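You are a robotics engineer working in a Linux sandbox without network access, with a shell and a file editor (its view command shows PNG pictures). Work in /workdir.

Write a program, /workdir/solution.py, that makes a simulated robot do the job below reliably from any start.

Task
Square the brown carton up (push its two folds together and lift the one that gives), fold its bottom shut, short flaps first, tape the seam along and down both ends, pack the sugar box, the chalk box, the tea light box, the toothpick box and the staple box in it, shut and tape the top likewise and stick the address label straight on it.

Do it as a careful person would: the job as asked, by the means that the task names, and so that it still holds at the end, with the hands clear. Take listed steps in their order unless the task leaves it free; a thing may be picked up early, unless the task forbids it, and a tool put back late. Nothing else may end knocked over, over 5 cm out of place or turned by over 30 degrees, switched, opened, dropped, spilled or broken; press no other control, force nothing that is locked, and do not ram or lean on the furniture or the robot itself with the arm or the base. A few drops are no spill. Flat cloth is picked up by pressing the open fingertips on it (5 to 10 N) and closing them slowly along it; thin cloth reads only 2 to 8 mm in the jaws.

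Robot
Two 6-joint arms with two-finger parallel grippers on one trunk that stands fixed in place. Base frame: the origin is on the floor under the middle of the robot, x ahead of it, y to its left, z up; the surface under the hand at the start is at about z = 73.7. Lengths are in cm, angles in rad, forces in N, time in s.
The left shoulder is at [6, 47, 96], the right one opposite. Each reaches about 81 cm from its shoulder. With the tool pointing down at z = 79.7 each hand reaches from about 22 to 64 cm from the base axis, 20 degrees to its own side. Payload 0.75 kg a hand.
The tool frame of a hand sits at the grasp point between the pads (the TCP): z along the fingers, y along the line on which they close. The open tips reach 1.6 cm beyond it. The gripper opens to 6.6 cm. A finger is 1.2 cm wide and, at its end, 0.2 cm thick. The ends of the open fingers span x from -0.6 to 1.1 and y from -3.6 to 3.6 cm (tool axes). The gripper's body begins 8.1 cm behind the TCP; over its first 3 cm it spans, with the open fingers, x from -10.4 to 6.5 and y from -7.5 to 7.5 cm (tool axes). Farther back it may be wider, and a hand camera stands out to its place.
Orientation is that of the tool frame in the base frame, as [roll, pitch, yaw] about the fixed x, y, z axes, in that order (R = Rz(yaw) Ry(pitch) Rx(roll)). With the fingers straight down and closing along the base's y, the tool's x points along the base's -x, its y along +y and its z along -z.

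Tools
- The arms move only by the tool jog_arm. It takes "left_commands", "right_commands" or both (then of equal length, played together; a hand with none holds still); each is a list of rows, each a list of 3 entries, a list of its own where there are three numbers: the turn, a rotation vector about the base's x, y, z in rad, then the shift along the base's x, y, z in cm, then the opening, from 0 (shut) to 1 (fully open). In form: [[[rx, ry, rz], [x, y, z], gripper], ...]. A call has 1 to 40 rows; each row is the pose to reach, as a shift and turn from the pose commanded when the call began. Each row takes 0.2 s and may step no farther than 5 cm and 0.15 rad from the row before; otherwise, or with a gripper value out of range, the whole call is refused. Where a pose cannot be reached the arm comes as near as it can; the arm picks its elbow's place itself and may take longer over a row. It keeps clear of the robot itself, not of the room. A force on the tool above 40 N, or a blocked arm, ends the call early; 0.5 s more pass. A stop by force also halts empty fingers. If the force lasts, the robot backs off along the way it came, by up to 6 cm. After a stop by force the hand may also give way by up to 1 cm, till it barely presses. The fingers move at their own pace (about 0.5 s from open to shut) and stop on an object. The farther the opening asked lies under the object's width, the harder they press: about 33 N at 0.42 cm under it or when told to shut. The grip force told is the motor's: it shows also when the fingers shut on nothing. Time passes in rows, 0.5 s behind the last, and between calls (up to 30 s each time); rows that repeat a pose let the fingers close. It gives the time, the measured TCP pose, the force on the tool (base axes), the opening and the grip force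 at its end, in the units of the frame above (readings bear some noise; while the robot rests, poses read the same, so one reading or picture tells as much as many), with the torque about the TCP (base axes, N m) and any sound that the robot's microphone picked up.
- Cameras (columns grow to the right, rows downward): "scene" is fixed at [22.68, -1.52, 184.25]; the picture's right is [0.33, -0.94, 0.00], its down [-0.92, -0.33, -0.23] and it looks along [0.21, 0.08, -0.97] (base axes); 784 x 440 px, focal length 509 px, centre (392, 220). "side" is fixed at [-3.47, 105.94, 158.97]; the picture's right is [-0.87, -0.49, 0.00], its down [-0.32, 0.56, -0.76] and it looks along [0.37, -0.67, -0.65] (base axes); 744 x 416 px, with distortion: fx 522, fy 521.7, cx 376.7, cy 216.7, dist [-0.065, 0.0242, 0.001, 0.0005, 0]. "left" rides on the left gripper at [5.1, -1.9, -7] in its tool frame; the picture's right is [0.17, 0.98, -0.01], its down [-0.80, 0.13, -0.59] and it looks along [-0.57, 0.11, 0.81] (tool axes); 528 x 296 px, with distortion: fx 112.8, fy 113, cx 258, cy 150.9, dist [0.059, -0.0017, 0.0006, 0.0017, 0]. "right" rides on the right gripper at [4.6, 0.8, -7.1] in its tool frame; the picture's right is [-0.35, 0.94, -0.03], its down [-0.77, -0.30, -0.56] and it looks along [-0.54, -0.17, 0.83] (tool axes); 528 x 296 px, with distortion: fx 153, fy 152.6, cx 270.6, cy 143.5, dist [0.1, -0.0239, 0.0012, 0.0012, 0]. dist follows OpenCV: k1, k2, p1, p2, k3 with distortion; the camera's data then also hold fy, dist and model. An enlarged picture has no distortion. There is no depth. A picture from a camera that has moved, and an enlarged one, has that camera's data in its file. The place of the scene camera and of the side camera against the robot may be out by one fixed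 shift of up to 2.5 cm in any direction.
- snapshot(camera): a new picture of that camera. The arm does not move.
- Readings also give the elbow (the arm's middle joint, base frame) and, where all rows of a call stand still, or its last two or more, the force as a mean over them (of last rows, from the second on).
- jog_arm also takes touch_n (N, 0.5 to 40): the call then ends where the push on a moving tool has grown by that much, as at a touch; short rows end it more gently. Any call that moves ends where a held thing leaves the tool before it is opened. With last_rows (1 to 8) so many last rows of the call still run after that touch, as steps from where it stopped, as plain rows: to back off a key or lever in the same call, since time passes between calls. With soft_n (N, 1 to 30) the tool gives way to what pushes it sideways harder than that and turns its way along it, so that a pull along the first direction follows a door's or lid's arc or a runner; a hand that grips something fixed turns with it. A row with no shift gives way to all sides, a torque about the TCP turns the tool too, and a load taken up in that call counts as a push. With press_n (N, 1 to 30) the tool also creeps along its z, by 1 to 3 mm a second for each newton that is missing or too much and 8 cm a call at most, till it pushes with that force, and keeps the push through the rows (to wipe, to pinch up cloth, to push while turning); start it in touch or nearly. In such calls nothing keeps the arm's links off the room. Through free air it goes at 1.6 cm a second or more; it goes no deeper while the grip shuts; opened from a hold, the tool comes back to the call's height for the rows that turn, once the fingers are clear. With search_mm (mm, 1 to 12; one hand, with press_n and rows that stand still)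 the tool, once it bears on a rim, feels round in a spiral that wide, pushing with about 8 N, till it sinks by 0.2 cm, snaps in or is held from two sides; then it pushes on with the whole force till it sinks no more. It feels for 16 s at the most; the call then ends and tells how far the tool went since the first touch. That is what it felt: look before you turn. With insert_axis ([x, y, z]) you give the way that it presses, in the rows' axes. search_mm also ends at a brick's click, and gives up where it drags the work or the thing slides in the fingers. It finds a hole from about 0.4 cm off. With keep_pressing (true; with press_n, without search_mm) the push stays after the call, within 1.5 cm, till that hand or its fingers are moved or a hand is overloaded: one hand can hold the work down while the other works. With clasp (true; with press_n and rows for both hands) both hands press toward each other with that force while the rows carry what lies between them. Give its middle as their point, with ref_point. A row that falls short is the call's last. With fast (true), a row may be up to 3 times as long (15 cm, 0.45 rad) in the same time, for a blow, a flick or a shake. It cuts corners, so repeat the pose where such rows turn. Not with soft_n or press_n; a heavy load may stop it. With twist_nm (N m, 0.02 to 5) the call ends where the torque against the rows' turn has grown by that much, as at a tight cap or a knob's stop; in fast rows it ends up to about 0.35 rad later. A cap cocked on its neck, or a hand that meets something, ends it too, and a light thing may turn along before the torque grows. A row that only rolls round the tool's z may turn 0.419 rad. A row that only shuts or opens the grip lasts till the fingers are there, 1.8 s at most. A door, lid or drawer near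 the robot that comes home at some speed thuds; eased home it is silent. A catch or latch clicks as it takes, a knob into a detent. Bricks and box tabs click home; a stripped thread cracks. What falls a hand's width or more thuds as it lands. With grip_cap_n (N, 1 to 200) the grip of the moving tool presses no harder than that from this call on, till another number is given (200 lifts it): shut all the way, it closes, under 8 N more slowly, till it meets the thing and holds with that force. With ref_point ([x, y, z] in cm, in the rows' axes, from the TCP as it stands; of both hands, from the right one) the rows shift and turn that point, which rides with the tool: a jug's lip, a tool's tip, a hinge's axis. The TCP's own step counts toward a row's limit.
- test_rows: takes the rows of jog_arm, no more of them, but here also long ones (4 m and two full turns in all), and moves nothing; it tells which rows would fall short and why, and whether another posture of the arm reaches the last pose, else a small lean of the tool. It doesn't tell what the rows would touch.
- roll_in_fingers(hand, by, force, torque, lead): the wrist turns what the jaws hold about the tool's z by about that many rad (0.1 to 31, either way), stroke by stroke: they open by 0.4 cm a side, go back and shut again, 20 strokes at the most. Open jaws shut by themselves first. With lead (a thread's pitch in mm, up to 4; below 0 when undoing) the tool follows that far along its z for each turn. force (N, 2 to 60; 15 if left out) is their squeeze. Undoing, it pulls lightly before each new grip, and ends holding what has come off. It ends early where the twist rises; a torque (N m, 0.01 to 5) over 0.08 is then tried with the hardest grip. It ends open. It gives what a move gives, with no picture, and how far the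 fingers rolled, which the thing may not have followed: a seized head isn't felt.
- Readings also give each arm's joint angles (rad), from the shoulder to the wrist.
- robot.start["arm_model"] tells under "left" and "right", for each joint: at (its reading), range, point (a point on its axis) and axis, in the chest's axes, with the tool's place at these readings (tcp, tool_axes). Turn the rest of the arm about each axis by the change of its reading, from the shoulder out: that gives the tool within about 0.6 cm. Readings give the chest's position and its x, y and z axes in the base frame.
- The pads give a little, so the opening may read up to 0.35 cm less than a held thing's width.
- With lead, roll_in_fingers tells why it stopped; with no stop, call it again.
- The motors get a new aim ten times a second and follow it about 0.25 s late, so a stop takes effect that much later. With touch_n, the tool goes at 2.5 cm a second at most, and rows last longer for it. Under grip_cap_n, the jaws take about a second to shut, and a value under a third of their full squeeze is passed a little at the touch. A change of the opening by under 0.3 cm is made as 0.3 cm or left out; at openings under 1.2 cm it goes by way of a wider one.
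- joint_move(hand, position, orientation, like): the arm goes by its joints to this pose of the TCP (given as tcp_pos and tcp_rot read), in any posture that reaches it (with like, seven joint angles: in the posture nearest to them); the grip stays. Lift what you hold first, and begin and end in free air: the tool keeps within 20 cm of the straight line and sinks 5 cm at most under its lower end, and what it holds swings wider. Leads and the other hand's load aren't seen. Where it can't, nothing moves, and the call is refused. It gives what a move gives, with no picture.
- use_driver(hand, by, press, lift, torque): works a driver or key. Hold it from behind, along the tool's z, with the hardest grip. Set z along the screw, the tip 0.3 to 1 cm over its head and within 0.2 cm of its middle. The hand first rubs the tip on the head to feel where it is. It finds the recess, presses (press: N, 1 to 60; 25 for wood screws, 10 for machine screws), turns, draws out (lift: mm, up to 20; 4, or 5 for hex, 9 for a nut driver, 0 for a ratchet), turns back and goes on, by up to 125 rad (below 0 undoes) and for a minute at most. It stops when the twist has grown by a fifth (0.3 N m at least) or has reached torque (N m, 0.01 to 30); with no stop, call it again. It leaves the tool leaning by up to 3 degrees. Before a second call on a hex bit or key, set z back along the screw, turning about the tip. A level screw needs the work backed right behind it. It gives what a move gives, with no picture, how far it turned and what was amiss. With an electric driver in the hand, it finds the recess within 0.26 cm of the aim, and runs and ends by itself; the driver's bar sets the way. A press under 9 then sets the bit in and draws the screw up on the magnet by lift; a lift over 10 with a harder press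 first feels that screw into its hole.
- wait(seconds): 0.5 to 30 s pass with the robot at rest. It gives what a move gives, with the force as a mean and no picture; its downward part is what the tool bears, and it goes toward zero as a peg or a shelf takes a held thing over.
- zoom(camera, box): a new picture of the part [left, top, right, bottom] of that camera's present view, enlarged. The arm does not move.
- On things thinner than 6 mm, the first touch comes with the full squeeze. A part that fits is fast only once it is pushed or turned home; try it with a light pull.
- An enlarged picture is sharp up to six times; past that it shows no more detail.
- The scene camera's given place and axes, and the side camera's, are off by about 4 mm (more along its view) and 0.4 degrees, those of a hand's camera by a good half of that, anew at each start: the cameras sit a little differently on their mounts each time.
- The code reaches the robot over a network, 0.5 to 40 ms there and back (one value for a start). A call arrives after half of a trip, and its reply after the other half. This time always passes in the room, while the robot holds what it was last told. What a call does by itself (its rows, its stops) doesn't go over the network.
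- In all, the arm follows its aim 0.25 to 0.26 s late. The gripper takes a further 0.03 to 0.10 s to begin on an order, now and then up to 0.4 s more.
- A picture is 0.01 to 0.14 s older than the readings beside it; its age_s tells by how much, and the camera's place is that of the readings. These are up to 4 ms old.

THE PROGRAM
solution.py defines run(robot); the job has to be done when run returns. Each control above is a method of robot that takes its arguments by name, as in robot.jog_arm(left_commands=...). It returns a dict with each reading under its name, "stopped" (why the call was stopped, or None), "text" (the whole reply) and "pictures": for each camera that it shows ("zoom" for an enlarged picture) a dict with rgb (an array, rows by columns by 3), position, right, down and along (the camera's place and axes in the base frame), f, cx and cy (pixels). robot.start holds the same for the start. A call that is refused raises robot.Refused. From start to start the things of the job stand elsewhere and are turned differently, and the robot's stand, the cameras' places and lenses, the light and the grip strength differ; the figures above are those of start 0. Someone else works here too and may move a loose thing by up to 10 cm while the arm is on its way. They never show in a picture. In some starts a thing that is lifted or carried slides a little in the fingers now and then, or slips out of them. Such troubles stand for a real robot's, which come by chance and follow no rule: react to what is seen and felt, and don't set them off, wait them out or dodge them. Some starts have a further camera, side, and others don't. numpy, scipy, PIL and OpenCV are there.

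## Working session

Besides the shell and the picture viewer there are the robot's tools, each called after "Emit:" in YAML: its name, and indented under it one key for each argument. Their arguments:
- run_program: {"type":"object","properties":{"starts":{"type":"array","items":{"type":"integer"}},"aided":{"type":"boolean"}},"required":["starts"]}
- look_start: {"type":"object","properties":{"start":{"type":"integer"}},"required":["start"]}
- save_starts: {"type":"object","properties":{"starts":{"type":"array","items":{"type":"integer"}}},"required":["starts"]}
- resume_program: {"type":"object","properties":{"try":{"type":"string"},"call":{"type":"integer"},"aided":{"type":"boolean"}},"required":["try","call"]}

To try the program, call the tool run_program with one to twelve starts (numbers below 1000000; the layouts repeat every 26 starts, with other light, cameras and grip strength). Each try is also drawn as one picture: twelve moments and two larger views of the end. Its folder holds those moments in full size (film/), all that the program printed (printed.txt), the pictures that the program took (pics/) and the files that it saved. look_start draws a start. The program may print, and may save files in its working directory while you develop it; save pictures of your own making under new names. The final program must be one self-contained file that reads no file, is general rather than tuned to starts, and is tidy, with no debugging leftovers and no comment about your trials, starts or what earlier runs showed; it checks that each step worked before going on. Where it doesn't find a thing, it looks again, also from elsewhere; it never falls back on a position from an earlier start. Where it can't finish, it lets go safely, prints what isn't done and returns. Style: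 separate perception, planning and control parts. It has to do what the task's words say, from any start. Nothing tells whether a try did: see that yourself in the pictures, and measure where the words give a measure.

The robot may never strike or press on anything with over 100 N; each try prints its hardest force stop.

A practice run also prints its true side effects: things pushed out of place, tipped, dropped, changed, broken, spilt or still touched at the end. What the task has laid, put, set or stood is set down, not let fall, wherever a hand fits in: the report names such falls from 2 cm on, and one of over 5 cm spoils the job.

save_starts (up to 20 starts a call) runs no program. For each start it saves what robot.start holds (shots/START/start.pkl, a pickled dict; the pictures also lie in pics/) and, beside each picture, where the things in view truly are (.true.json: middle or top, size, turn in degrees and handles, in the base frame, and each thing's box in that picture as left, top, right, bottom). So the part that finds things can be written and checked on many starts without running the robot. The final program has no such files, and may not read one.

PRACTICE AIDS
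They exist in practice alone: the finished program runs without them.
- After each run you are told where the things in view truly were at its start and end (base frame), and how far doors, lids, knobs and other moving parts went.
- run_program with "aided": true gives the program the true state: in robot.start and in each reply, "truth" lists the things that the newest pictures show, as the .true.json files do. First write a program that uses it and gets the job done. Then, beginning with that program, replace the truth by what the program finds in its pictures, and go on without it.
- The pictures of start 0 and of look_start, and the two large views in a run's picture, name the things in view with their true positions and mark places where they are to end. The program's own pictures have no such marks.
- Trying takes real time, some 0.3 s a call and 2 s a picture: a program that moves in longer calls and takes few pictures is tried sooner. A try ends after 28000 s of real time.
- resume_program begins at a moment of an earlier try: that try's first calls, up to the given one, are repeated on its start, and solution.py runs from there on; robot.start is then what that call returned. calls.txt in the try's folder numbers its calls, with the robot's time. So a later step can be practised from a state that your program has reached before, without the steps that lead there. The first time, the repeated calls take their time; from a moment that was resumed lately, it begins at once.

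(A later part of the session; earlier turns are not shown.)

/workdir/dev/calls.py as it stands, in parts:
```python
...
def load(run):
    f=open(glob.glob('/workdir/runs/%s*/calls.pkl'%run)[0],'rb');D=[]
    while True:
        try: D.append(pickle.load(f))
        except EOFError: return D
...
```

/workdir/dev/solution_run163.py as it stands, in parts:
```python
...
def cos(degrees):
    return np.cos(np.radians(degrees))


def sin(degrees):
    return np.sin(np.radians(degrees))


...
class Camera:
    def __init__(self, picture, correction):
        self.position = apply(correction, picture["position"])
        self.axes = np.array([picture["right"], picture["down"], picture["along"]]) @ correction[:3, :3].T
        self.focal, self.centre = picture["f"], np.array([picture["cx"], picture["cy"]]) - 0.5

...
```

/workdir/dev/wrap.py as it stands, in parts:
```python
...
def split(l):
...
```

Emit:
run_program:
  starts: [1085,1086,1087,1088,1089,1090,1091,1092,1093,1094,1095,1096]

```text
start 1085: the program ran to its end; ended at 1697 s after 820 calls; force stops 0; side effects: none; picture: runs/163_start1085/film.png
truly, at the start (base frame, cm): brown carton middle [40.2, 15.2, 73.3], turned -78.0 degrees; sugar box middle [34.7, 46.0, 74.9], turned 119.0 degrees; brown carton inside top [35.8, 14.3, 81.0], turned -78.0 degrees; chalk box middle [47.5, 35.4, 74.2], turned 5.0 degrees; tea light box middle [24.8, 46.2, 74.8], turned -142.0 degrees; toothpick box middle [22.0, 31.8, 74.8], turned -83.0 degrees; staple box middle [36.3, 29.1, 74.4], turned -114.0 degrees; address label middle [49.9, -34.1, 80.7], turned -86.0 degrees; brown carton back bottom flap middle [34.7, -1.3, 74.2], turned to 0.0 degrees (shut 90.0, open 0.0); brown carton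 front bottom flap middle [31.5, 13.3, 73.3], turned to 0.0 degrees (shut 90.0, open 0.0); brown carton left bottom flap middle [31.2, 16.3, 74.0], turned to 0.0 degrees (shut 90.0, open 0.0); brown carton back wall middle [43.4, 0.6, 74.2], turned to 178.0 degrees (shut 90.0, open 0.0); brown carton left wall middle [39.5, 18.1, 74.0], turned to 2.0 degrees (shut 90.0, open 0.0); brown carton back top flap middle [52.0, 2.4, 74.2], turned to 0.0 degrees (shut 90.0, open 0.0); brown carton front top flap middle [48.9, 17.1, 73.3], turned to 0.0 degrees (shut 90.0, open 0.0); brown carton left top flap middle [47.8, 19.9, 74.0], turned to 0.0 degrees (shut 90.0, open 0.0)
truly, at the end (base frame, cm): brown carton middle [46.2, 9.8, 78.4], turned -41.0 degrees; sugar box middle [40.5, 3.6, 75.3], turned 50.0 degrees; brown carton inside top [41.2, 4.0, 73.9], turned -41.0 degrees; chalk box middle [41.2, 4.3, 78.2], turned -130.0 degrees; tea light box middle [45.7, -0.8, 75.6], turned 51.0 degrees; toothpick box middle [34.6, 8.8, 75.6], turned -130.0 degrees; staple box middle [42.2, 5.4, 80.6], turned -130.0 degrees; address label middle [39.0, 1.6, 83.6], turned 50.0 degrees
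truly, parts that move: brown carton back bottom flap turns from 90 (shut) to 0 (open) degrees: 0 at the start, -1.5 to 90.3 on the way, 90 at the end; brown carton front bottom flap turns from 90 (shut) to 0 (open) degrees: 0 at the start, 0 to 90.3 on the way, 90 at the end; brown carton left bottom flap turns from 90 (shut) to 0 (open) degrees: 0 at the start, -14.7 to 128.2 on the way, 89.7 at the end; brown carton back wall turns from 90 (shut) to 0 (open) degrees: 178 at the start, 45 to 178 on the way, 88.4 at the end; brown carton left wall turns from 90 (shut) to 0 (open) degrees: 2 at the start, 2 to 135 on the way, 91.6 at the end; brown carton back top flap turns from 90 (shut) to 0 (open) degrees: 0 at the start, -96.8 to 90.3 on the way, 90.3 at the end; brown carton front top flap turns from 90 (shut) to 0 (open) degrees: 0 at the start, -4.8 to 90.3 on the way, 90.2 at the end; brown carton left top flap turns from 90 (shut) to 0 (open) degrees: 0 at the start, -13.4 to 126.6 on the way, 90 at the end
Trying again: the fold did not give.
The carton is packed, taped and labelled.

start 1086: the program ran to its end; ended at 1490 s after 730 calls; force stops 0; side effects: none; picture: runs/163_start1086/film.png
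truly, at the start (base frame, cm): sugar box middle [34.5, 44.3, 75.2], turned -142.0 degrees; brown carton inside top [42.2, 2.9, 81.3], turned -98.0 degrees; chalk box middle [38.3, 25.6, 74.5], turned 102.0 degrees; tea light box middle [25.4, 33.4, 75.1], turned 112.0 degrees; toothpick box middle [29.8, 18.8, 75.1], turned -47.0 degrees; staple box middle [52.2, 25.6, 74.7], turned 176.0 degrees; address label middle [52.6, -46.9, 80.9], turned -100.0 degrees; brown carton back bottom flap middle [35.7, -11.3, 74.5], turned to 0.0 degrees (shut 90.0, open 0.0); brown carton right bottom flap middle [35.7, -14.3, 73.9], turned to -0.0 degrees (shut 90.0, open 0.0); brown carton back wall middle [44.5, -12.5, 74.5], turned to 178.0 degrees (shut 90.0, open 0.0); brown carton front bottom flap middle [37.8, 3.6, 73.6], turned to 0.0 degrees (shut 90.0, open 0.0); brown carton left bottom flap middle [38.7, 6.5, 74.3], turned to 0.0 degrees (shut 90.0, open 0.0); brown carton right wall middle [44.1, -15.5, 73.9], turned to 2.0 degrees (shut 90.0, open 0.0); brown carton left wall middle [47.1, 5.3, 74.3], turned to 2.0 degrees (shut 90.0, open 0.0); brown carton back top flap middle [53.3, -13.8, 74.5], turned to 0.0 degrees (shut 90.0, open 0.0); brown carton right top flap middle [52.5, -16.7, 73.9], turned to -0.0 degrees (shut 90.0, open 0.0)
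truly, at the end (base frame, cm): sugar box middle [40.5, 4.1, 75.6], turned 52.0 degrees; brown carton inside top [41.0, 4.3, 74.2], turned -39.0 degrees; chalk box middle [40.5, 4.0, 78.5], turned 52.0 degrees; tea light box middle [45.7, 0.1, 75.8], turned -121.0 degrees; toothpick box middle [34.0, 8.6, 75.9], turned -129.0 degrees; staple box middle [41.2, 4.9, 80.9], turned 52.0 degrees; address label middle [39.4, 1.6, 83.9], turned 52.0 degrees
truly, parts that move: brown carton back bottom flap turns from 90 (shut) to 0 (open) degrees: 0 at the start, -0.1 to 90.3 on the way, 90 at the end; brown carton right bottom flap turns from 90 (shut) to 0 (open) degrees: -0 at the start, -14.3 to 130.1 on the way, 89.7 at the end; brown carton back wall turns from 90 (shut) to 0 (open) degrees: 178 at the start, 45 to 178 on the way, 90.1 at the end; brown carton front bottom flap turns from 90 (shut) to 0 (open) degrees: 0 at the start, 0 to 90.3 on the way, 90 at the end; brown carton left bottom flap turns from 90 (shut) to 0 (open) degrees: 0 at the start, -12.9 to 125.8 on the way, 89.7 at the end; brown carton right wall turns from 90 (shut) to 0 (open) degrees: 2 at the start, 2 to 135 on the way, 89.9 at the end; brown carton left wall turns from 90 (shut) to 0 (open) degrees: 2 at the start, 2 to 135 on the way, 89.9 at the end; brown carton back top flap turns from 90 (shut) to 0 (open) degrees: 0 at the start, -96.3 to 90.3 on the way, 90.3 at the end
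The carton is packed, taped and labelled.

start 1087: the program ran to its end; ended at 1713 s after 811 calls; force stops 0; side effects: none; picture: runs/163_start1087/film.png
truly, at the start (base frame, cm): sugar box middle [49.1, 11.2, 75.8], turned 82.0 degrees; brown carton inside top [45.0, -10.9, 81.9], turned -111.0 degrees; chalk box middle [58.6, 3.4, 75.1], turned -129.0 degrees; tea light box middle [44.2, 25.7, 75.7], turned 10.0 degrees; toothpick box middle [32.6, -6.5, 75.7], turned 31.0 degrees; staple box middle [53.4, 20.6, 75.3], turned -2.0 degrees; address label middle [36.5, -62.9, 81.6], turned -123.0 degrees; brown carton back wall middle [43.7, -26.5, 75.1], turned to 178.0 degrees (shut 90.0, open 0.0); brown carton back top flap middle [51.9, -29.7, 75.1], turned to 0.0 degrees (shut 90.0, open 0.0); brown carton back bottom flap middle [35.4, -23.3, 75.1], turned to 0.0 degrees (shut 90.0, open 0.0); red tape gun middle [38.6, -45.9, 76.9], turned 31.0 degrees; brown carton right bottom flap middle [34.7, -26.2, 74.5], turned to -0.0 degrees (shut 90.0, open 0.0); brown carton left bottom flap middle [42.3, -6.6, 74.9], turned to 0.0 degrees (shut 90.0, open 0.0); brown carton front bottom flap middle [40.8, -9.3, 74.2], turned to 0.0 degrees (shut 90.0, open 0.0); brown carton left wall middle [50.2, -9.7, 74.9], turned to 2.0 degrees (shut 90.0, open 0.0); leaflet middle [71.0, -23.8, 87.3], turned -103.0 degrees
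truly, at the end (base frame, cm): brown carton middle [45.8, 10.5, 79.3], turned -37.0 degrees; sugar box middle [41.2, 4.3, 76.2], turned 54.0 degrees; brown carton inside top [41.2, 4.4, 74.8], turned -37.0 degrees; chalk box middle [41.0, 4.1, 79.1], turned -125.0 degrees; tea light box middle [46.3, -0.3, 76.5], turned -126.0 degrees; toothpick box middle [34.2, 8.3, 76.5], turned 54.0 degrees; staple box middle [42.6, 6.3, 81.5], turned -124.0 degrees; address label middle [39.7, 1.7, 84.5], turned 54.0 degrees; label feeder middle [38.7, -64.3, 77.8], turned -123.0 degrees
truly, parts that move: brown carton back wall turns from 90 (shut) to 0 (open) degrees: 178 at the start, 45 to 178 on the way, 90.2 at the end; brown carton back top flap turns from 90 (shut) to 0 (open) degrees: 0 at the start, -95.7 to 90.3 on the way, 90.3 at the end; brown carton back bottom flap turns from 90 (shut) to 0 (open) degrees: 0 at the start, -1.5 to 90.3 on the way, 90 at the end; brown carton right bottom flap turns from 90 (shut) to 0 (open) degrees: -0 at the start, -13.6 to 129 on the way, 89.7 at the end; brown carton left bottom flap turns from 90 (shut) to 0 (open) degrees: 0 at the start, -14.1 to 127.9 on the way, 89.7 at the end; brown carton front bottom flap turns from 90 (shut) to 0 (open) degrees: 0 at the start, -0.2 to 90.3 on the way, 90 at the end; brown carton left wall turns from 90 (shut) to 0 (open) degrees: 2 at the start, 2 to 135 on the way, 89.8 at the end; brown carton front top flap turns from 90 (shut) to 0 (open) degrees: 0 at the start, -4.8 to 90.3 on the way, 90.2 at the end
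The carton is packed, taped and labelled.

start 1088: the program ran to its end; ended at 1622 s after 807 calls; force stops 0; side effects: none; picture: runs/163_start1088/film.png
truly, at the start (base frame, cm): brown carton middle [42.2, 9.2, 74.3], turned -76.0 degrees; sugar box middle [47.5, 36.4, 75.9], turned -23.0 degrees; brown carton inside top [37.9, 8.1, 82.0], turned -76.0 degrees; chalk box middle [69.3, 20.4, 75.2], turned -27.0 degrees; tea light box middle [66.8, 34.9, 75.8], turned 170.0 degrees; toothpick box middle [54.3, 49.9, 75.8], turned 127.0 degrees; staple box middle [33.6, 37.3, 75.4], turned 71.0 degrees; address label middle [41.0, -37.3, 81.6], turned -86.0 degrees; brown carton back bottom flap middle [37.4, -7.5, 75.1], turned to 0.1 degrees (shut 90.0, open 0.0); brown carton front bottom flap middle [33.6, 7.0, 74.3], turned to 0.0 degrees (shut 90.0, open 0.0); brown carton left bottom flap middle [33.2, 10.0, 74.9], turned to 0.0 degrees (shut 90.0, open 0.0); brown carton back wall middle [46.0, -5.3, 75.1], turned to 178.0 degrees (shut 90.0, open 0.0); brown carton left wall middle [41.5, 12.1, 74.9], turned to 2.0 degrees (shut 90.0, open 0.0); brown carton back top flap middle [54.6, -3.1, 75.1], turned to 0.0 degrees (shut 90.0, open 0.0); red tape gun middle [46.5, -20.6, 77.0], turned -21.0 degrees; brown carton left top flap middle [49.7, 14.2, 74.9], turned to 0.0 degrees (shut 90.0, open 0.0)
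truly, at the end (base frame, cm): brown carton middle [45.5, 9.2, 79.3], turned -38.0 degrees; sugar box middle [40.4, 2.5, 76.2], turned -127.0 degrees; brown carton inside top [40.8, 3.1, 74.8], turned -38.0 degrees; chalk box middle [40.7, 2.7, 79.1], turned -127.0 degrees; tea light box middle [45.9, -2.0, 76.5], turned 52.0 degrees; toothpick box middle [33.8, 7.3, 76.5], turned 52.0 degrees; staple box middle [42.0, 4.0, 81.5], turned 53.0 degrees; address label middle [38.9, 0.8, 84.6], turned 52.0 degrees
truly, parts that move: brown carton back bottom flap turns from 90 (shut) to 0 (open) degrees: 0.1 at the start, 0.1 to 90.3 on the way, 90 at the end; brown carton front bottom flap turns from 90 (shut) to 0 (open) degrees: 0 at the start, 0 to 90.3 on the way, 90 at the end; brown carton left bottom flap turns from 90 (shut) to 0 (open) degrees: 0 at the start, -12.6 to 129.1 on the way, 89.7 at the end; brown carton back wall turns from 90 (shut) to 0 (open) degrees: 178 at the start, 45 to 178 on the way, 90.1 at the end; brown carton left wall turns from 90 (shut) to 0 (open) degrees: 2 at the start, 2 to 135 on the way, 89.9 at the end; brown carton back top flap turns from 90 (shut) to 0 (open) degrees: 0 at the start, -100.9 to 90.3 on the way, 90.3 at the end; brown carton left top flap turns from 90 (shut) to 0 (open) degrees: 0 at the start, -12.4 to 126 on the way, 90 at the end; brown carton front top flap turns from 90 (shut) to 0 (open) degrees: 0 at the start, -4.6 to 90.3 on the way, 90.2 at the end
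Trying again: the fold did not give.
The carton is packed, taped and labelled.

start 1089: the program ran to its end; ended at 1563 s after 767 calls; force stops 0; side effects: none; picture: runs/163_start1089/film.png
truly, at the start (base frame, cm): brown carton middle [40.2, 1.5, 74.8], turned -69.0 degrees; sugar box middle [51.8, 28.9, 76.4], turned 20.0 degrees; brown carton inside top [36.1, -0.1, 82.5], turned -69.0 degrees; chalk box middle [55.3, 43.5, 75.7], turned 96.0 degrees; tea light box middle [36.0, 27.8, 76.3], turned 124.0 degrees; toothpick box middle [34.4, 37.9, 76.3], turned -155.0 degrees; staple box middle [39.8, 18.3, 75.9], turned 49.0 degrees; address label middle [60.8, -46.9, 82.1], turned -41.0 degrees; brown carton left bottom flap middle [31.2, 1.3, 75.5], turned to 0.0 degrees (shut 90.0, open 0.0); brown carton front bottom flap middle [31.9, -1.6, 74.8], turned to 0.0 degrees (shut 90.0, open 0.0); brown carton left top flap middle [47.1, 7.3, 75.5], turned to 0.0 degrees (shut 90.0, open 0.0); brown carton back bottom flap middle [37.2, -15.7, 75.7], turned to 0.0 degrees (shut 90.0, open 0.0); brown carton left wall middle [39.2, 4.3, 75.5], turned to 2.0 degrees (shut 90.0, open 0.0); brown carton front top flap middle [48.6, 4.6, 74.8], turned to 0.0 degrees (shut 90.0, open 0.0); brown carton back wall middle [45.5, -12.5, 75.7], turned to 178.0 degrees (shut 90.0, open 0.0); brown carton right wall middle [46.6, -15.4, 75.1], turned to 2.0 degrees (shut 90.0, open 0.0)
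truly, at the end (base frame, cm): brown carton middle [45.6, 9.9, 79.9], turned -38.0 degrees; sugar box middle [40.4, 3.1, 76.8], turned -127.0 degrees; brown carton inside top [40.9, 3.8, 75.4], turned -38.0 degrees; chalk box middle [40.6, 3.2, 79.7], turned 54.0 degrees; tea light box middle [45.8, -0.9, 77.0], turned 52.0 degrees; toothpick box middle [34.0, 7.6, 77.1], turned 54.0 degrees; staple box middle [41.9, 5.1, 82.1], turned 53.0 degrees; address label middle [39.8, 0.5, 85.1], turned 56.0 degrees
truly, parts that move: brown carton left bottom flap turns from 90 (shut) to 0 (open) degrees: 0 at the start, -13 to 127 on the way, 89.7 at the end; brown carton front bottom flap turns from 90 (shut) to 0 (open) degrees: 0 at the start, 0 to 90.3 on the way, 90 at the end; brown carton left top flap turns from 90 (shut) to 0 (open) degrees: 0 at the start, -12.4 to 126.1 on the way, 90 at the end; brown carton back bottom flap turns from 90 (shut) to 0 (open) degrees: 0 at the start, -0.1 to 90.3 on the way, 90 at the end; brown carton left wall turns from 90 (shut) to 0 (open) degrees: 2 at the start, 2 to 135 on the way, 88.1 at the end; brown carton front top flap turns from 90 (shut) to 0 (open) degrees: 0 at the start, -4.5 to 90.3 on the way, 90.2 at the end; brown carton back wall turns from 90 (shut) to 0 (open) degrees: 178 at the start, 45 to 178 on the way, 91.9 at the end; brown carton right wall turns from 90 (shut) to 0 (open) degrees: 2 at the start, 2 to 135 on the way, 88.1 at the end
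The carton is packed, taped and labelled.

start 1090: the program ran to its end; ended at 1561 s after 727 calls; force stops 0; side effects: none; picture: runs/163_start1090/film.png
truly, at the start (base frame, cm): brown carton middle [43.5, 6.8, 75.0], turned -85.0 degrees; sugar box middle [49.6, 48.1, 76.6], turned 167.0 degrees; brown carton inside top [39.1, 6.4, 82.6], turned -85.0 degrees; chalk box middle [64.7, 32.5, 75.9], turned -83.0 degrees; tea light box middle [49.2, 26.4, 76.5], turned -92.0 degrees; toothpick box middle [61.9, 15.2, 76.5], turned -70.0 degrees; staple box middle [39.0, 33.7, 76.1], turned -55.0 degrees; address label middle [41.2, -45.7, 82.3], turned -127.0 degrees; brown carton back bottom flap middle [36.0, -8.9, 75.9], turned to 0.0 degrees (shut 90.0, open 0.0); brown carton front bottom flap middle [34.7, 6.0, 75.0], turned to 0.0 degrees (shut 90.0, open 0.0); brown carton left bottom flap middle [34.8, 9.0, 75.6], turned to 0.0 degrees (shut 90.0, open 0.0); brown carton back wall middle [44.8, -8.2, 75.9], turned to 178.0 degrees (shut 90.0, open 0.0); brown carton left wall middle [43.3, 9.8, 75.6], turned to 2.0 degrees (shut 90.0, open 0.0); brown carton back top flap middle [53.7, -7.4, 75.9], turned to 0.0 degrees (shut 90.0, open 0.0); brown carton front top flap middle [52.4, 7.5, 75.0], turned to 0.0 degrees (shut 90.0, open 0.0); brown carton left top flap middle [51.7, 10.5, 75.6], turned to 0.0 degrees (shut 90.0, open 0.0)
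truly, at the end (base frame, cm): brown carton middle [45.2, 9.4, 80.0], turned -36.0 degrees; sugar box middle [40.0, 2.5, 76.9], turned 55.0 degrees; brown carton inside top [40.7, 3.1, 75.6], turned -36.0 degrees; chalk box middle [40.2, 3.0, 79.8], turned -126.0 degrees; tea light box middle [45.5, -1.4, 77.2], turned -126.0 degrees; toothpick box middle [33.7, 7.1, 77.2], turned -123.0 degrees; staple box middle [41.7, 4.7, 82.2], turned -126.0 degrees; address label middle [39.5, 0.6, 85.3], turned 53.0 degrees
truly, parts that move: brown carton back bottom flap turns from 90 (shut) to 0 (open) degrees: 0 at the start, -0.3 to 90.3 on the way, 90 at the end; brown carton front bottom flap turns from 90 (shut) to 0 (open) degrees: 0 at the start, 0 to 90.3 on the way, 90 at the end; brown carton left bottom flap turns from 90 (shut) to 0 (open) degrees: 0 at the start, -14.3 to 126.9 on the way, 89.7 at the end; brown carton back wall turns from 90 (shut) to 0 (open) degrees: 178 at the start, 45 to 178 on the way, 89.1 at the end; brown carton left wall turns from 90 (shut) to 0 (open) degrees: 2 at the start, 2 to 135 on the way, 90.9 at the end; brown carton back top flap turns from 90 (shut) to 0 (open) degrees: 0 at the start, -99 to 90.3 on the way, 90.3 at the end; brown carton front top flap turns from 90 (shut) to 0 (open) degrees: 0 at the start, -4.6 to 90.3 on the way, 90.2 at the end; brown carton left top flap turns from 90 (shut) to 0 (open) degrees: 0 at the start, -12.9 to 125.4 on the way, 90 at the end
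Trying again: the toothpick box cannot be gripped where it lies now.
The carton is packed, taped and labelled.

start 1091: the program ran to its end; ended at 1518 s after 797 calls; force stops 0; side effects: none; picture: runs/163_start1091/film.png
truly, at the start (base frame, cm): brown carton middle [38.2, 11.3, 74.5], turned -86.0 degrees; sugar box middle [29.0, 32.9, 76.1], turned 89.0 degrees; brown carton inside top [33.7, 11.0, 82.2], turned -86.0 degrees; chalk box middle [41.4, 45.3, 75.4], turned -132.0 degrees; tea light box middle [42.6, 28.1, 76.0], turned -57.0 degrees; toothpick box middle [51.9, 40.7, 76.0], turned 73.0 degrees; staple box middle [55.2, 30.1, 75.6], turned -160.0 degrees; address label middle [55.3, -39.2, 81.9], turned -81.0 degrees; brown carton back bottom flap middle [30.2, -4.2, 75.4], turned to 0.0 degrees (shut 90.0, open 0.0); brown carton back wall middle [39.1, -3.7, 75.4], turned to 178.0 degrees (shut 90.0, open 0.0); brown carton front bottom flap middle [29.3, 10.7, 74.5], turned to 0.0 degrees (shut 90.0, open 0.0); brown carton left bottom flap middle [29.5, 13.8, 75.2], turned to 0.0 degrees (shut 90.0, open 0.0); brown carton back top flap middle [48.0, -3.1, 75.4], turned to 0.0 degrees (shut 90.0, open 0.0); brown carton left wall middle [38.0, 14.3, 75.2], turned to 2.0 degrees (shut 90.0, open 0.0); red tape gun middle [41.7, -22.8, 77.2], turned 7.0 degrees; brown carton front top flap middle [47.0, 11.8, 74.5], turned to 0.0 degrees (shut 90.0, open 0.0)
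truly, at the end (base frame, cm): brown carton middle [46.6, 12.3, 79.6], turned -33.0 degrees; sugar box middle [41.7, 5.4, 76.5], turned 57.0 degrees; brown carton inside top [42.4, 5.9, 75.1], turned -33.0 degrees; chalk box middle [41.9, 5.7, 79.4], turned 57.0 degrees; tea light box middle [47.1, 1.5, 76.8], turned -124.0 degrees; toothpick box middle [35.1, 9.9, 76.8], turned -125.0 degrees; staple box middle [43.2, 7.4, 81.8], turned 58.0 degrees; address label middle [40.8, 3.2, 84.8], turned 56.0 degrees
truly, parts that move: brown carton back bottom flap turns from 90 (shut) to 0 (open) degrees: 0 at the start, -0.3 to 90.3 on the way, 90 at the end; brown carton back wall turns from 90 (shut) to 0 (open) degrees: 178 at the start, 45 to 178 on the way, 88.2 at the end; brown carton front bottom flap turns from 90 (shut) to 0 (open) degrees: 0 at the start, -0.2 to 90.3 on the way, 90 at the end; brown carton left bottom flap turns from 90 (shut) to 0 (open) degrees: 0 at the start, -14.9 to 129.4 on the way, 89.7 at the end; brown carton back top flap turns from 90 (shut) to 0 (open) degrees: 0 at the start, -99.1 to 90.3 on the way, 90.3 at the end; brown carton left wall turns from 90 (shut) to 0 (open) degrees: 2 at the start, 2 to 135 on the way, 91.8 at the end; brown carton front top flap turns from 90 (shut) to 0 (open) degrees: 0 at the start, -5.3 to 90.3 on the way, 90.2 at the end; brown carton left top flap turns from 90 (shut) to 0 (open) degrees: 0 at the start, -13.4 to 126.2 on the way, 90 at the end
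The carton is packed, taped and labelled.

start 1092: the program ran to its end; ended at 1583 s after 761 calls; force stops 0; side effects: none; picture: runs/163_start1092/film.png
truly, at the start (base frame, cm): brown carton middle [38.5, 12.1, 74.7], turned -75.0 degrees; sugar box middle [33.9, 26.1, 76.3], turned 23.0 degrees; brown carton inside top [34.2, 10.9, 82.4], turned -75.0 degrees; chalk box middle [33.9, 38.5, 75.6], turned -164.0 degrees; tea light box middle [56.4, 30.6, 76.2], turned -141.0 degrees; toothpick box middle [51.7, 38.8, 76.2], turned 162.0 degrees; staple box middle [33.5, 50.5, 75.8], turned -70.0 degrees; address label middle [51.0, -40.3, 82.0], turned -72.0 degrees; brown carton back bottom flap middle [33.8, -4.7, 75.6], turned to 0.0 degrees (shut 90.0, open 0.0); brown carton back wall middle [42.3, -2.4, 75.6], turned to 178.0 degrees (shut 90.0, open 0.0); brown carton front bottom flap middle [29.9, 9.8, 74.7], turned to 0.0 degrees (shut 90.0, open 0.0); brown carton left bottom flap middle [29.5, 12.8, 75.3], turned to 0.0 degrees (shut 90.0, open 0.0); brown carton back top flap middle [50.9, -0.1, 75.6], turned to 0.0 degrees (shut 90.0, open 0.0); brown carton left wall middle [37.7, 15.0, 75.3], turned to 2.0 degrees (shut 90.0, open 0.0); brown carton front top flap middle [47.1, 14.3, 74.7], turned to 0.0 degrees (shut 90.0, open 0.0); brown carton left top flap middle [45.9, 17.2, 75.3], turned to 0.0 degrees (shut 90.0, open 0.0)
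truly, at the end (base frame, cm): brown carton middle [45.0, 10.7, 79.7], turned -40.0 degrees; sugar box middle [39.6, 4.7, 76.7], turned -128.0 degrees; brown carton inside top [40.1, 4.8, 75.3], turned -40.0 degrees; chalk box middle [39.8, 4.9, 79.6], turned 51.0 degrees; tea light box middle [45.0, 0.5, 76.9], turned 50.0 degrees; toothpick box middle [33.0, 8.2, 76.9], turned 59.0 degrees; staple box middle [40.9, 6.2, 82.0], turned -129.0 degrees; address label middle [38.1, 2.3, 85.0], turned 51.0 degrees
truly, parts that move: brown carton back bottom flap turns from 90 (shut) to 0 (open) degrees: 0 at the start, 0 to 90.3 on the way, 90 at the end; brown carton back wall turns from 90 (shut) to 0 (open) degrees: 178 at the start, 45 to 178 on the way, 89.7 at the end; brown carton front bottom flap turns from 90 (shut) to 0 (open) degrees: 0 at the start, 0 to 90.3 on the way, 90 at the end; brown carton left bottom flap turns from 90 (shut) to 0 (open) degrees: 0 at the start, -15.6 to 124.7 on the way, 89.7 at the end; brown carton back top flap turns from 90 (shut) to 0 (open) degrees: 0 at the start, -101.5 to 90.3 on the way, 90.3 at the end; brown carton left wall turns from 90 (shut) to 0 (open) degrees: 2 at the start, 2 to 135 on the way, 90.3 at the end; brown carton front top flap turns from 90 (shut) to 0 (open) degrees: 0 at the start, -4.9 to 90.3 on the way, 90.2 at the end; brown carton left top flap turns from 90 (shut) to 0 (open) degrees: 0 at the start, -14.6 to 125.4 on the way, 90 at the end
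The carton is packed, taped and labelled.

start 1093: the program ran to its end; ended at 1751 s after 833 calls; force stops 0; side effects: none; picture: runs/163_start1093/film.png
truly, at the start (base frame, cm): brown carton middle [46.8, 10.4, 73.9], turned -98.0 degrees; sugar box middle [55.5, 43.5, 75.5], turned -50.0 degrees; brown carton inside top [42.4, 11.1, 81.6], turned -98.0 degrees; chalk box middle [62.6, 29.9, 74.8], turned 158.0 degrees; tea light box middle [36.9, 35.6, 75.4], turned -44.0 degrees; toothpick box middle [51.3, 34.5, 75.4], turned -165.0 degrees; staple box middle [38.4, 46.2, 75.0], turned -72.0 degrees; address label middle [38.6, -38.9, 81.2], turned -98.0 degrees; brown carton back bottom flap middle [35.8, -3.1, 74.8], turned to 0.0 degrees (shut 90.0, open 0.0); brown carton back wall middle [44.6, -4.4, 74.8], turned to 178.0 degrees (shut 90.0, open 0.0); brown carton front bottom flap middle [38.0, 11.7, 73.9], turned to 0.0 degrees (shut 90.0, open 0.0); brown carton left bottom flap middle [38.8, 14.6, 74.5], turned to 0.0 degrees (shut 90.0, open 0.0); brown carton back top flap middle [53.4, -5.7, 74.8], turned to 0.0 degrees (shut 90.0, open 0.0); brown carton left wall middle [47.2, 13.4, 74.5], turned to 2.0 degrees (shut 90.0, open 0.0); red tape gun middle [41.8, -24.3, 76.6], turned -14.0 degrees; brown carton front top flap middle [55.6, 9.1, 73.9], turned to 0.0 degrees (shut 90.0, open 0.0)
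truly, at the end (base frame, cm): brown carton middle [45.6, 11.3, 78.9], turned -39.0 degrees; sugar box middle [40.1, 4.8, 75.9], turned -128.0 degrees; brown carton inside top [40.8, 5.3, 74.5], turned -39.0 degrees; chalk box middle [40.0, 4.6, 78.8], turned 52.0 degrees; tea light box middle [45.8, 0.2, 76.1], turned -126.0 degrees; toothpick box middle [33.5, 9.3, 76.1], turned 50.0 degrees; staple box middle [41.5, 6.7, 81.2], turned -129.0 degrees; address label middle [38.9, 2.9, 84.2], turned 52.0 degrees
truly, parts that move: brown carton back bottom flap turns from 90 (shut) to 0 (open) degrees: 0 at the start, -1.5 to 90.3 on the way, 90 at the end; brown carton back wall turns from 90 (shut) to 0 (open) degrees: 178 at the start, 45 to 178 on the way, 89.2 at the end; brown carton front bottom flap turns from 90 (shut) to 0 (open) degrees: 0 at the start, 0 to 90.3 on the way, 90 at the end; brown carton left bottom flap turns from 90 (shut) to 0 (open) degrees: 0 at the start, -13.4 to 127.4 on the way, 89.7 at the end; brown carton back top flap turns from 90 (shut) to 0 (open) degrees: 0 at the start, -96.6 to 90.3 on the way, 90.3 at the end; brown carton left wall turns from 90 (shut) to 0 (open) degrees: 2 at the start, 2 to 135 on the way, 90.8 at the end; brown carton front top flap turns from 90 (shut) to 0 (open) degrees: 0 at the start, -5 to 90.3 on the way, 90.2 at the end; brown carton left top flap turns from 90 (shut) to 0 (open) degrees: 0 at the start, -13.4 to 126.4 on the way, 90 at the end
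Trying again: an arm fell short of its pose.
The carton is packed, taped and labelled.

start 1094: the program ran to its end; ended at 1545 s after 743 calls; force stops 0; side effects: none; picture: runs/163_start1094/film.png
truly, at the start (base frame, cm): brown carton middle [44.3, 7.9, 74.7], turned -78.0 degrees; sugar box middle [57.4, 22.7, 76.3], turned -29.0 degrees; brown carton inside top [40.0, 6.9, 82.3], turned -78.0 degrees; chalk box middle [67.9, 23.0, 75.6], turned 72.0 degrees; tea light box middle [55.3, 46.7, 76.2], turned 65.0 degrees; toothpick box middle [37.2, 26.1, 76.2], turned -104.0 degrees; staple box middle [46.7, 38.3, 75.8], turned -4.0 degrees; address label middle [43.2, -46.7, 82.0], turned -93.0 degrees; brown carton back bottom flap middle [38.8, -8.7, 75.6], turned to 0.0 degrees (shut 90.0, open 0.0); brown carton left bottom flap middle [35.4, 9.0, 75.3], turned to 0.0 degrees (shut 90.0, open 0.0); brown carton left wall middle [43.7, 10.8, 75.3], turned to 2.0 degrees (shut 90.0, open 0.0); brown carton front bottom flap middle [35.7, 6.0, 74.7], turned to 0.0 degrees (shut 90.0, open 0.0); brown carton left top flap middle [52.0, 12.6, 75.3], turned to 0.0 degrees (shut 90.0, open 0.0); brown carton back wall middle [47.5, -6.8, 75.6], turned to 178.0 degrees (shut 90.0, open 0.0); brown carton front top flap middle [53.0, 9.7, 74.7], turned to 0.0 degrees (shut 90.0, open 0.0); red tape gun middle [40.2, -26.6, 77.4], turned 31.0 degrees
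truly, at the end (base frame, cm): brown carton middle [45.2, 10.1, 79.7], turned -38.0 degrees; sugar box middle [39.6, 3.7, 76.6], turned -127.0 degrees; brown carton inside top [40.6, 4.0, 75.3], turned -38.0 degrees; chalk box middle [40.5, 4.2, 79.5], turned 53.0 degrees; tea light box middle [45.3, -0.2, 76.9], turned -126.0 degrees; toothpick box middle [34.0, 8.2, 76.9], turned -124.0 degrees; staple box middle [41.2, 6.0, 81.9], turned -127.0 degrees; address label middle [38.8, 1.5, 85.0], turned 55.0 degrees
truly, parts that move: brown carton back bottom flap turns from 90 (shut) to 0 (open) degrees: 0 at the start, -1.5 to 90.3 on the way, 90 at the end; brown carton left bottom flap turns from 90 (shut) to 0 (open) degrees: 0 at the start, -15.8 to 129 on the way, 89.7 at the end; brown carton left wall turns from 90 (shut) to 0 (open) degrees: 2 at the start, 2 to 135 on the way, 91.2 at the end; brown carton front bottom flap turns from 90 (shut) to 0 (open) degrees: 0 at the start, 0 to 90.3 on the way, 90 at the end; brown carton left top flap turns from 90 (shut) to 0 (open) degrees: 0 at the start, -14 to 126.8 on the way, 90 at the end; brown carton back wall turns from 90 (shut) to 0 (open) degrees: 178 at the start, 45 to 178 on the way, 88.8 at the end; brown carton front top flap turns from 90 (shut) to 0 (open) degrees: 0 at the start, -5.3 to 90.3 on the way, 90.2 at the end; brown carton back top flap turns from 90 (shut) to 0 (open) degrees: 0 at the start, -95.8 to 90.3 on the way, 90.3 at the end
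Trying again: an arm fell short of its pose.
The carton is packed, taped and labelled.

start 1095: the program ran to its end; ended at 1651 s after 788 calls; force stops 0; side effects: none; picture: runs/163_start1095/film.png
truly, at the start (base frame, cm): brown carton middle [39.0, 9.3, 74.9], turned -56.0 degrees; sugar box middle [34.4, 45.6, 76.5], turned -15.0 degrees; brown carton inside top [35.3, 6.8, 82.5], turned -56.0 degrees; chalk box middle [34.4, 27.1, 75.8], turned -79.0 degrees; tea light box middle [50.9, 36.8, 76.4], turned -113.0 degrees; toothpick box middle [47.9, 48.5, 76.4], turned -28.0 degrees; staple box middle [62.4, 36.9, 76.0], turned -117.0 degrees; address label middle [58.9, -36.9, 82.2], turned -78.0 degrees; brown carton back bottom flap middle [40.0, -8.1, 75.8], turned to 0.0 degrees (shut 90.0, open 0.0); brown carton front bottom flap middle [31.6, 4.4, 74.9], turned to 0.0 degrees (shut 90.0, open 0.0); brown carton left bottom flap middle [30.3, 7.1, 75.5], turned to 0.0 degrees (shut 90.0, open 0.0); brown carton back wall middle [47.4, -3.1, 75.8], turned to 178.0 degrees (shut 90.0, open 0.0); brown carton left wall middle [37.3, 11.8, 75.5], turned to 2.0 degrees (shut 90.0, open 0.0); brown carton back top flap middle [54.7, 1.9, 75.8], turned to 0.0 degrees (shut 90.0, open 0.0); brown carton front top flap middle [46.4, 14.3, 74.9], turned to 0.0 degrees (shut 90.0, open 0.0); brown carton left top flap middle [44.3, 16.6, 75.5], turned to 0.0 degrees (shut 90.0, open 0.0)
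truly, at the end (base frame, cm): brown carton middle [46.2, 10.1, 79.9], turned -36.0 degrees; sugar box middle [41.0, 3.6, 76.8], turned -125.0 degrees; brown carton inside top [41.7, 3.9, 75.5], turned -36.0 degrees; chalk box middle [41.2, 3.8, 79.7], turned -126.0 degrees; tea light box middle [46.9, -0.4, 77.1], turned 55.0 degrees; toothpick box middle [35.4, 8.2, 77.1], turned -125.0 degrees; staple box middle [42.5, 5.8, 82.1], turned 57.0 degrees; address label middle [39.6, 1.3, 85.2], turned 55.0 degrees
truly, parts that move: brown carton back bottom flap turns from 90 (shut) to 0 (open) degrees: 0 at the start, -1.5 to 90.3 on the way, 90 at the end; brown carton front bottom flap turns from 90 (shut) to 0 (open) degrees: 0 at the start, -0.3 to 90.3 on the way, 90 at the end; brown carton left bottom flap turns from 90 (shut) to 0 (open) degrees: 0 at the start, -14.6 to 128.1 on the way, 89.7 at the end; brown carton back wall turns from 90 (shut) to 0 (open) degrees: 178 at the start, 45 to 178 on the way, 88.5 at the end; brown carton left wall turns from 90 (shut) to 0 (open) degrees: 2 at the start, 2 to 135 on the way, 91.5 at the end; brown carton back top flap turns from 90 (shut) to 0 (open) degrees: 0 at the start, -98.4 to 90.3 on the way, 90.3 at the end; brown carton front top flap turns from 90 (shut) to 0 (open) degrees: 0 at the start, -4.5 to 90.3 on the way, 90.2 at the end; brown carton left top flap turns from 90 (shut) to 0 (open) degrees: 0 at the start, -13.6 to 124.3 on the way, 90 at the end
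The carton is packed, taped and labelled.

start 1096: the program ran to its end; ended at 1563 s after 781 calls; force stops 0; side effects: none; picture: runs/163_start1096/film.png
truly, at the start (base frame, cm): brown carton middle [43.5, 4.4, 74.4], turned -100.0 degrees; sugar box middle [64.3, 37.9, 76.0], turned -1.0 degrees; brown carton inside top [39.1, 5.2, 82.1], turned -100.0 degrees; chalk box middle [62.9, 22.5, 75.3], turned -129.0 degrees; tea light box middle [39.7, 29.6, 75.9], turned 106.0 degrees; toothpick box middle [40.5, 40.8, 75.9], turned -96.0 degrees; staple box middle [51.6, 25.9, 75.5], turned -62.0 degrees; address label middle [29.9, -43.3, 81.7], turned -126.0 degrees; brown carton back bottom flap middle [32.2, -8.9, 75.3], turned to 0.0 degrees (shut 90.0, open 0.0); brown carton front bottom flap middle [34.7, 5.9, 74.4], turned to 0.0 degrees (shut 90.0, open 0.0); brown carton back wall middle [41.0, -10.3, 75.3], turned to 178.0 degrees (shut 90.0, open 0.0); brown carton left bottom flap middle [35.6, 8.8, 75.1], turned to 0.0 degrees (shut 90.0, open 0.0); brown carton left wall middle [44.0, 7.4, 75.1], turned to 2.0 degrees (shut 90.0, open 0.0); brown carton back top flap middle [49.8, -11.8, 75.3], turned to 0.0 degrees (shut 90.0, open 0.0); brown carton front top flap middle [52.3, 3.0, 74.4], turned to 0.0 degrees (shut 90.0, open 0.0); brown carton left top flap middle [52.4, 6.0, 75.1], turned to 0.0 degrees (shut 90.0, open 0.0)
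truly, at the end (base frame, cm): brown carton middle [45.2, 11.1, 79.5], turned -39.0 degrees; sugar box middle [39.6, 4.1, 76.4], turned -128.0 degrees; brown carton inside top [40.4, 5.1, 75.0], turned -39.0 degrees; chalk box middle [40.0, 4.5, 79.3], turned 52.0 degrees; tea light box middle [46.2, 0.7, 76.7], turned 52.0 degrees; toothpick box middle [34.0, 8.7, 76.7], turned -127.0 degrees; staple box middle [41.1, 6.4, 81.7], turned -127.0 degrees; address label middle [38.5, 2.9, 84.7], turned 51.0 degrees
truly, parts that move: brown carton back bottom flap turns from 90 (shut) to 0 (open) degrees: 0 at the start, -1.5 to 90.3 on the way, 90 at the end; brown carton front bottom flap turns from 90 (shut) to 0 (open) degrees: 0 at the start, -0.6 to 90.3 on the way, 90 at the end; brown carton back wall turns from 90 (shut) to 0 (open) degrees: 178 at the start, 45 to 178 on the way, 90.2 at the end; brown carton left bottom flap turns from 90 (shut) to 0 (open) degrees: 0 at the start, -14.5 to 131 on the way, 89.7 at the end; brown carton left wall turns from 90 (shut) to 0 (open) degrees: 2 at the start, 2 to 135 on the way, 89.8 at the end; brown carton back top flap turns from 90 (shut) to 0 (open) degrees: 0 at the start, -97.2 to 90.3 on the way, 90.3 at the end; brown carton front top flap turns from 90 (shut) to 0 (open) degrees: 0 at the start, -5.3 to 90.3 on the way, 90.2 at the end; brown carton left top flap turns from 90 (shut) to 0 (open) degrees: 0 at the start, -13.1 to 127.3 on the way, 90 at the end
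Trying again: stopped in row 3 (left hand): the held thing left the tool.
The carton is packed, taped and labelled.
```

```bash
cd /workdir; for d in runs/163_*; do echo "$d: $(cat $d/printed.txt | cut -c1-130 | tr '\n' '|')"; done
```

```text
runs/163_start1085: Trying again: the fold did not give.|The carton is packed, taped and labelled.|
runs/163_start1086: The carton is packed, taped and labelled.|
runs/163_start1087: The carton is packed, taped and labelled.|
runs/163_start1088: Trying again: the fold did not give.|The carton is packed, taped and labelled.|
runs/163_start1089: The carton is packed, taped and labelled.|
runs/163_start1090: Trying again: the toothpick box cannot be gripped where it lies now.|The carton is packed, taped and labelled.|
runs/163_start1091: The carton is packed, taped and labelled.|
runs/163_start1092: The carton is packed, taped and labelled.|
runs/163_start1093: Trying again: an arm fell short of its pose.|The carton is packed, taped and labelled.|
runs/163_start1094: Trying again: an arm fell short of its pose.|The carton is packed, taped and labelled.|
runs/163_start1095: The carton is packed, taped and labelled.|
runs/163_start1096: Trying again: stopped in row 3 (left hand): the held thing left the tool.|The carton is packed, taped and labelled.|
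```

```bash
cd /workdir; ls runs/163_start1085 runs/163_start1085/film; ls runs/163_start1085/pics | tail -8; grep -c . runs/163_start1085/calls.txt; tail -3 runs/163_start1085/calls.txt | cut -c1-200; grep -n "def legs" -A22 exp/spy.py | cut -c1-220
```

```text
runs/163_start1085:
calls.txt
film
film.png
pics
printed.txt
solution.py

runs/163_start1085/film:
00_0s.png
01_49s.png
02_109s.png
03_173s.png
04_261s.png
05_405s.png
06_566s.png
07_878s.png
08_1032s.png
09_1215s.png
10_1496s.png
11_1697s.png
877_zoom.json
877_zoom.png
878_zoom.json
878_zoom.png
879_zoom.json
879_zoom.png
880_zoom.json
880_zoom.png
820
818 1697.1 s zoom
819 1697.2 s zoom
820 1697.3 s zoom
136:def legs():
137-    j=SPY.job; j.see_carton(SHUT); K=j.carton; ims=[]
138-    for h in HANDS:
139-        s=SIDE[h]; c=apply(K,[0,s*10.9,0]); j.arms.gap[h]=FULL_OPENING
140-        Ts=[pose(c-9*R[:,2],R@rot(Y,22)) for R in (tool_axes(K[:3,:3]@rot(Z,a)@[0,-s*cos(e),-sin(e)],b*Z) for e in(40,52) for a in(0,20,-20,40,-40) for b in(1,-1))]
141-        T=next((T for T in Ts if handy(h,T) and clearance([T],6.6,j.work.solids())>1.5),None)
142-        if T is None: continue
143-        j.travel(**{h:[T]}); j.arms.call('wait',seconds=.5); v=j.sight.from_hand(h); j.park()
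144-        P=np.array([[x,s*10.9,z] for z in np.arange(7,-7,-.08) for x in np.arange(-5,5,.08)]); uv=v.project(apply(K,P)).reshape(175,125,2).astype('f4')
145-        im=cv2.remap((255*(v.rgb/255)**.6).astype('u1'),uv[...,0],uv[...,1],1); im[np.round(np.arange(1.75,13)/.08).astype(int),:6]=255; ims.append(im)
146-    Image.fromarray(np.hstack(ims)).save('v%04d_legs.png'%SPY.n)
147-_tc,_bs,_al,_fl=tape_contrast,box_showing,align,fit_label
148-def tape_contrast(*a):
149-    r=_tc(*a)
150-    if r<0.11: log('LOW tape %.2f #%d'%(r,SPY.n))
151-    return r
152-def box_showing(v,n,b):
153-    r=_bs(v,n,b)
154-    if r<0.25: log('LOW show %s %.2f #%d'%(n,r,SPY.n))
155-    return r
156-def align(s,spread,*a):
157-    r=_al(s,spread,*a); lim=58*len(s) if len(s)>1 else 70 if spread[0]==3 else 28
158-    if lim==28: SPY.__dict__.setdefault('ag',[]).append(r[1])
```

View /workdir/runs/163_start1093/film.png

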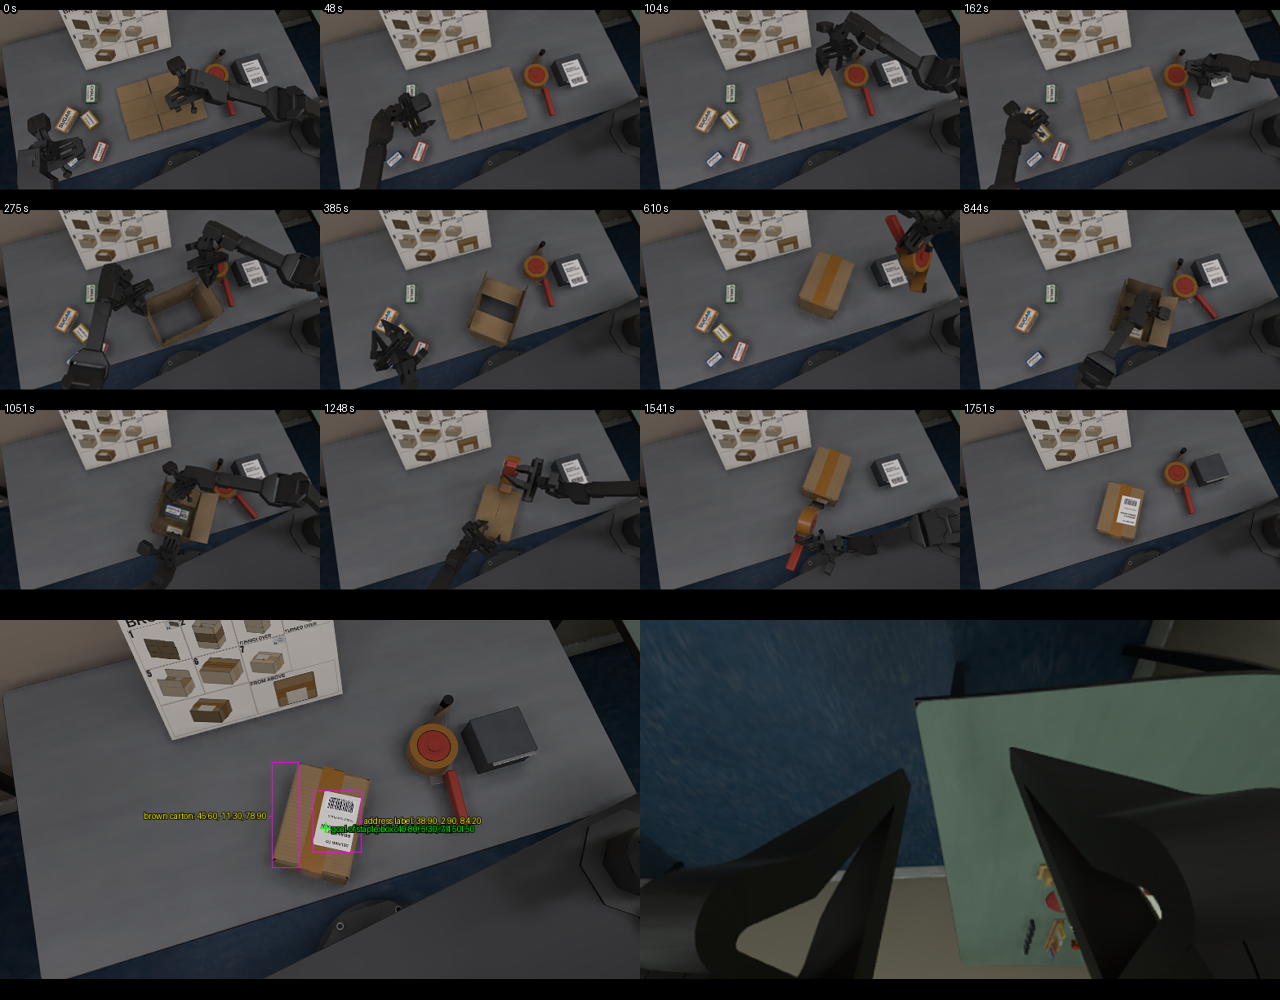

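```bash
cd /workdir && cat > /tmp/a.py <<'P'
import glob,json,numpy as np,cv2
from PIL import Image
ims=[]
for d in sorted(glob.glob('/workdir/runs/163_*')):
    best=None
    for f in sorted(glob.glob(d+'/pics/*_zoom.json'),key=lambda s:int(s.split('/')[-1].split('_')[0]))[-30:]:
        c=json.load(open(f))
        pos=np.array(c['position'])
        if pos[2]<130: continue
        im=np.array(Image.open(f[:-4]+'png').convert('RGB'))
        a=np.radians(52); U,V=np.meshgrid(np.arange(-13,13,.125),np.arange(17,-17,-.125))
        P=np.dstack([40.9+U*np.cos(a)-V*np.sin(a),4.4+U*np.sin(a)+V*np.cos(a),0*U+84.6])-pos
        s=P@np.array([c['right'],c['down'],c['along']]).T
        u=(c['cx']+c['f']*s[...,0]/s[...,2]).astype('f4'); v=(c['cy']+c['f']*s[...,1]/s[...,2]).astype('f4')
        o=cv2.remap(im,u,v,0)
        best=o if best is None else np.where(o.any(2,keepdims=True),o,best)
    best=(255*(best/np.percentile(best,99.5)).clip(0,1)**.8).astype('u1'); cv2.putText(best,d[-4:],(3,14),0,.5,(255,255,0),1); ims.append(best)
Image.fromarray(np.vstack([np.hstack(ims[:6]),np.hstack(ims[6:])])).save('/workdir/view/ends163.png')
L=[np.array(Image.open(f)) for f in sorted(glob.glob('/workdir/runs/16[02]_*/v*_legs.png'))]
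L=[np.pad(x,((0,3),(0,254-x.shape[1]),(0,0))) for x in L][:20]
Image.fromarray(np.vstack([np.hstack(L[i:i+5]) for i in range(0,20,5)])).save('/workdir/view/legs160.png')
P
python3 /tmp/a.py
```

```text
(no output)
```

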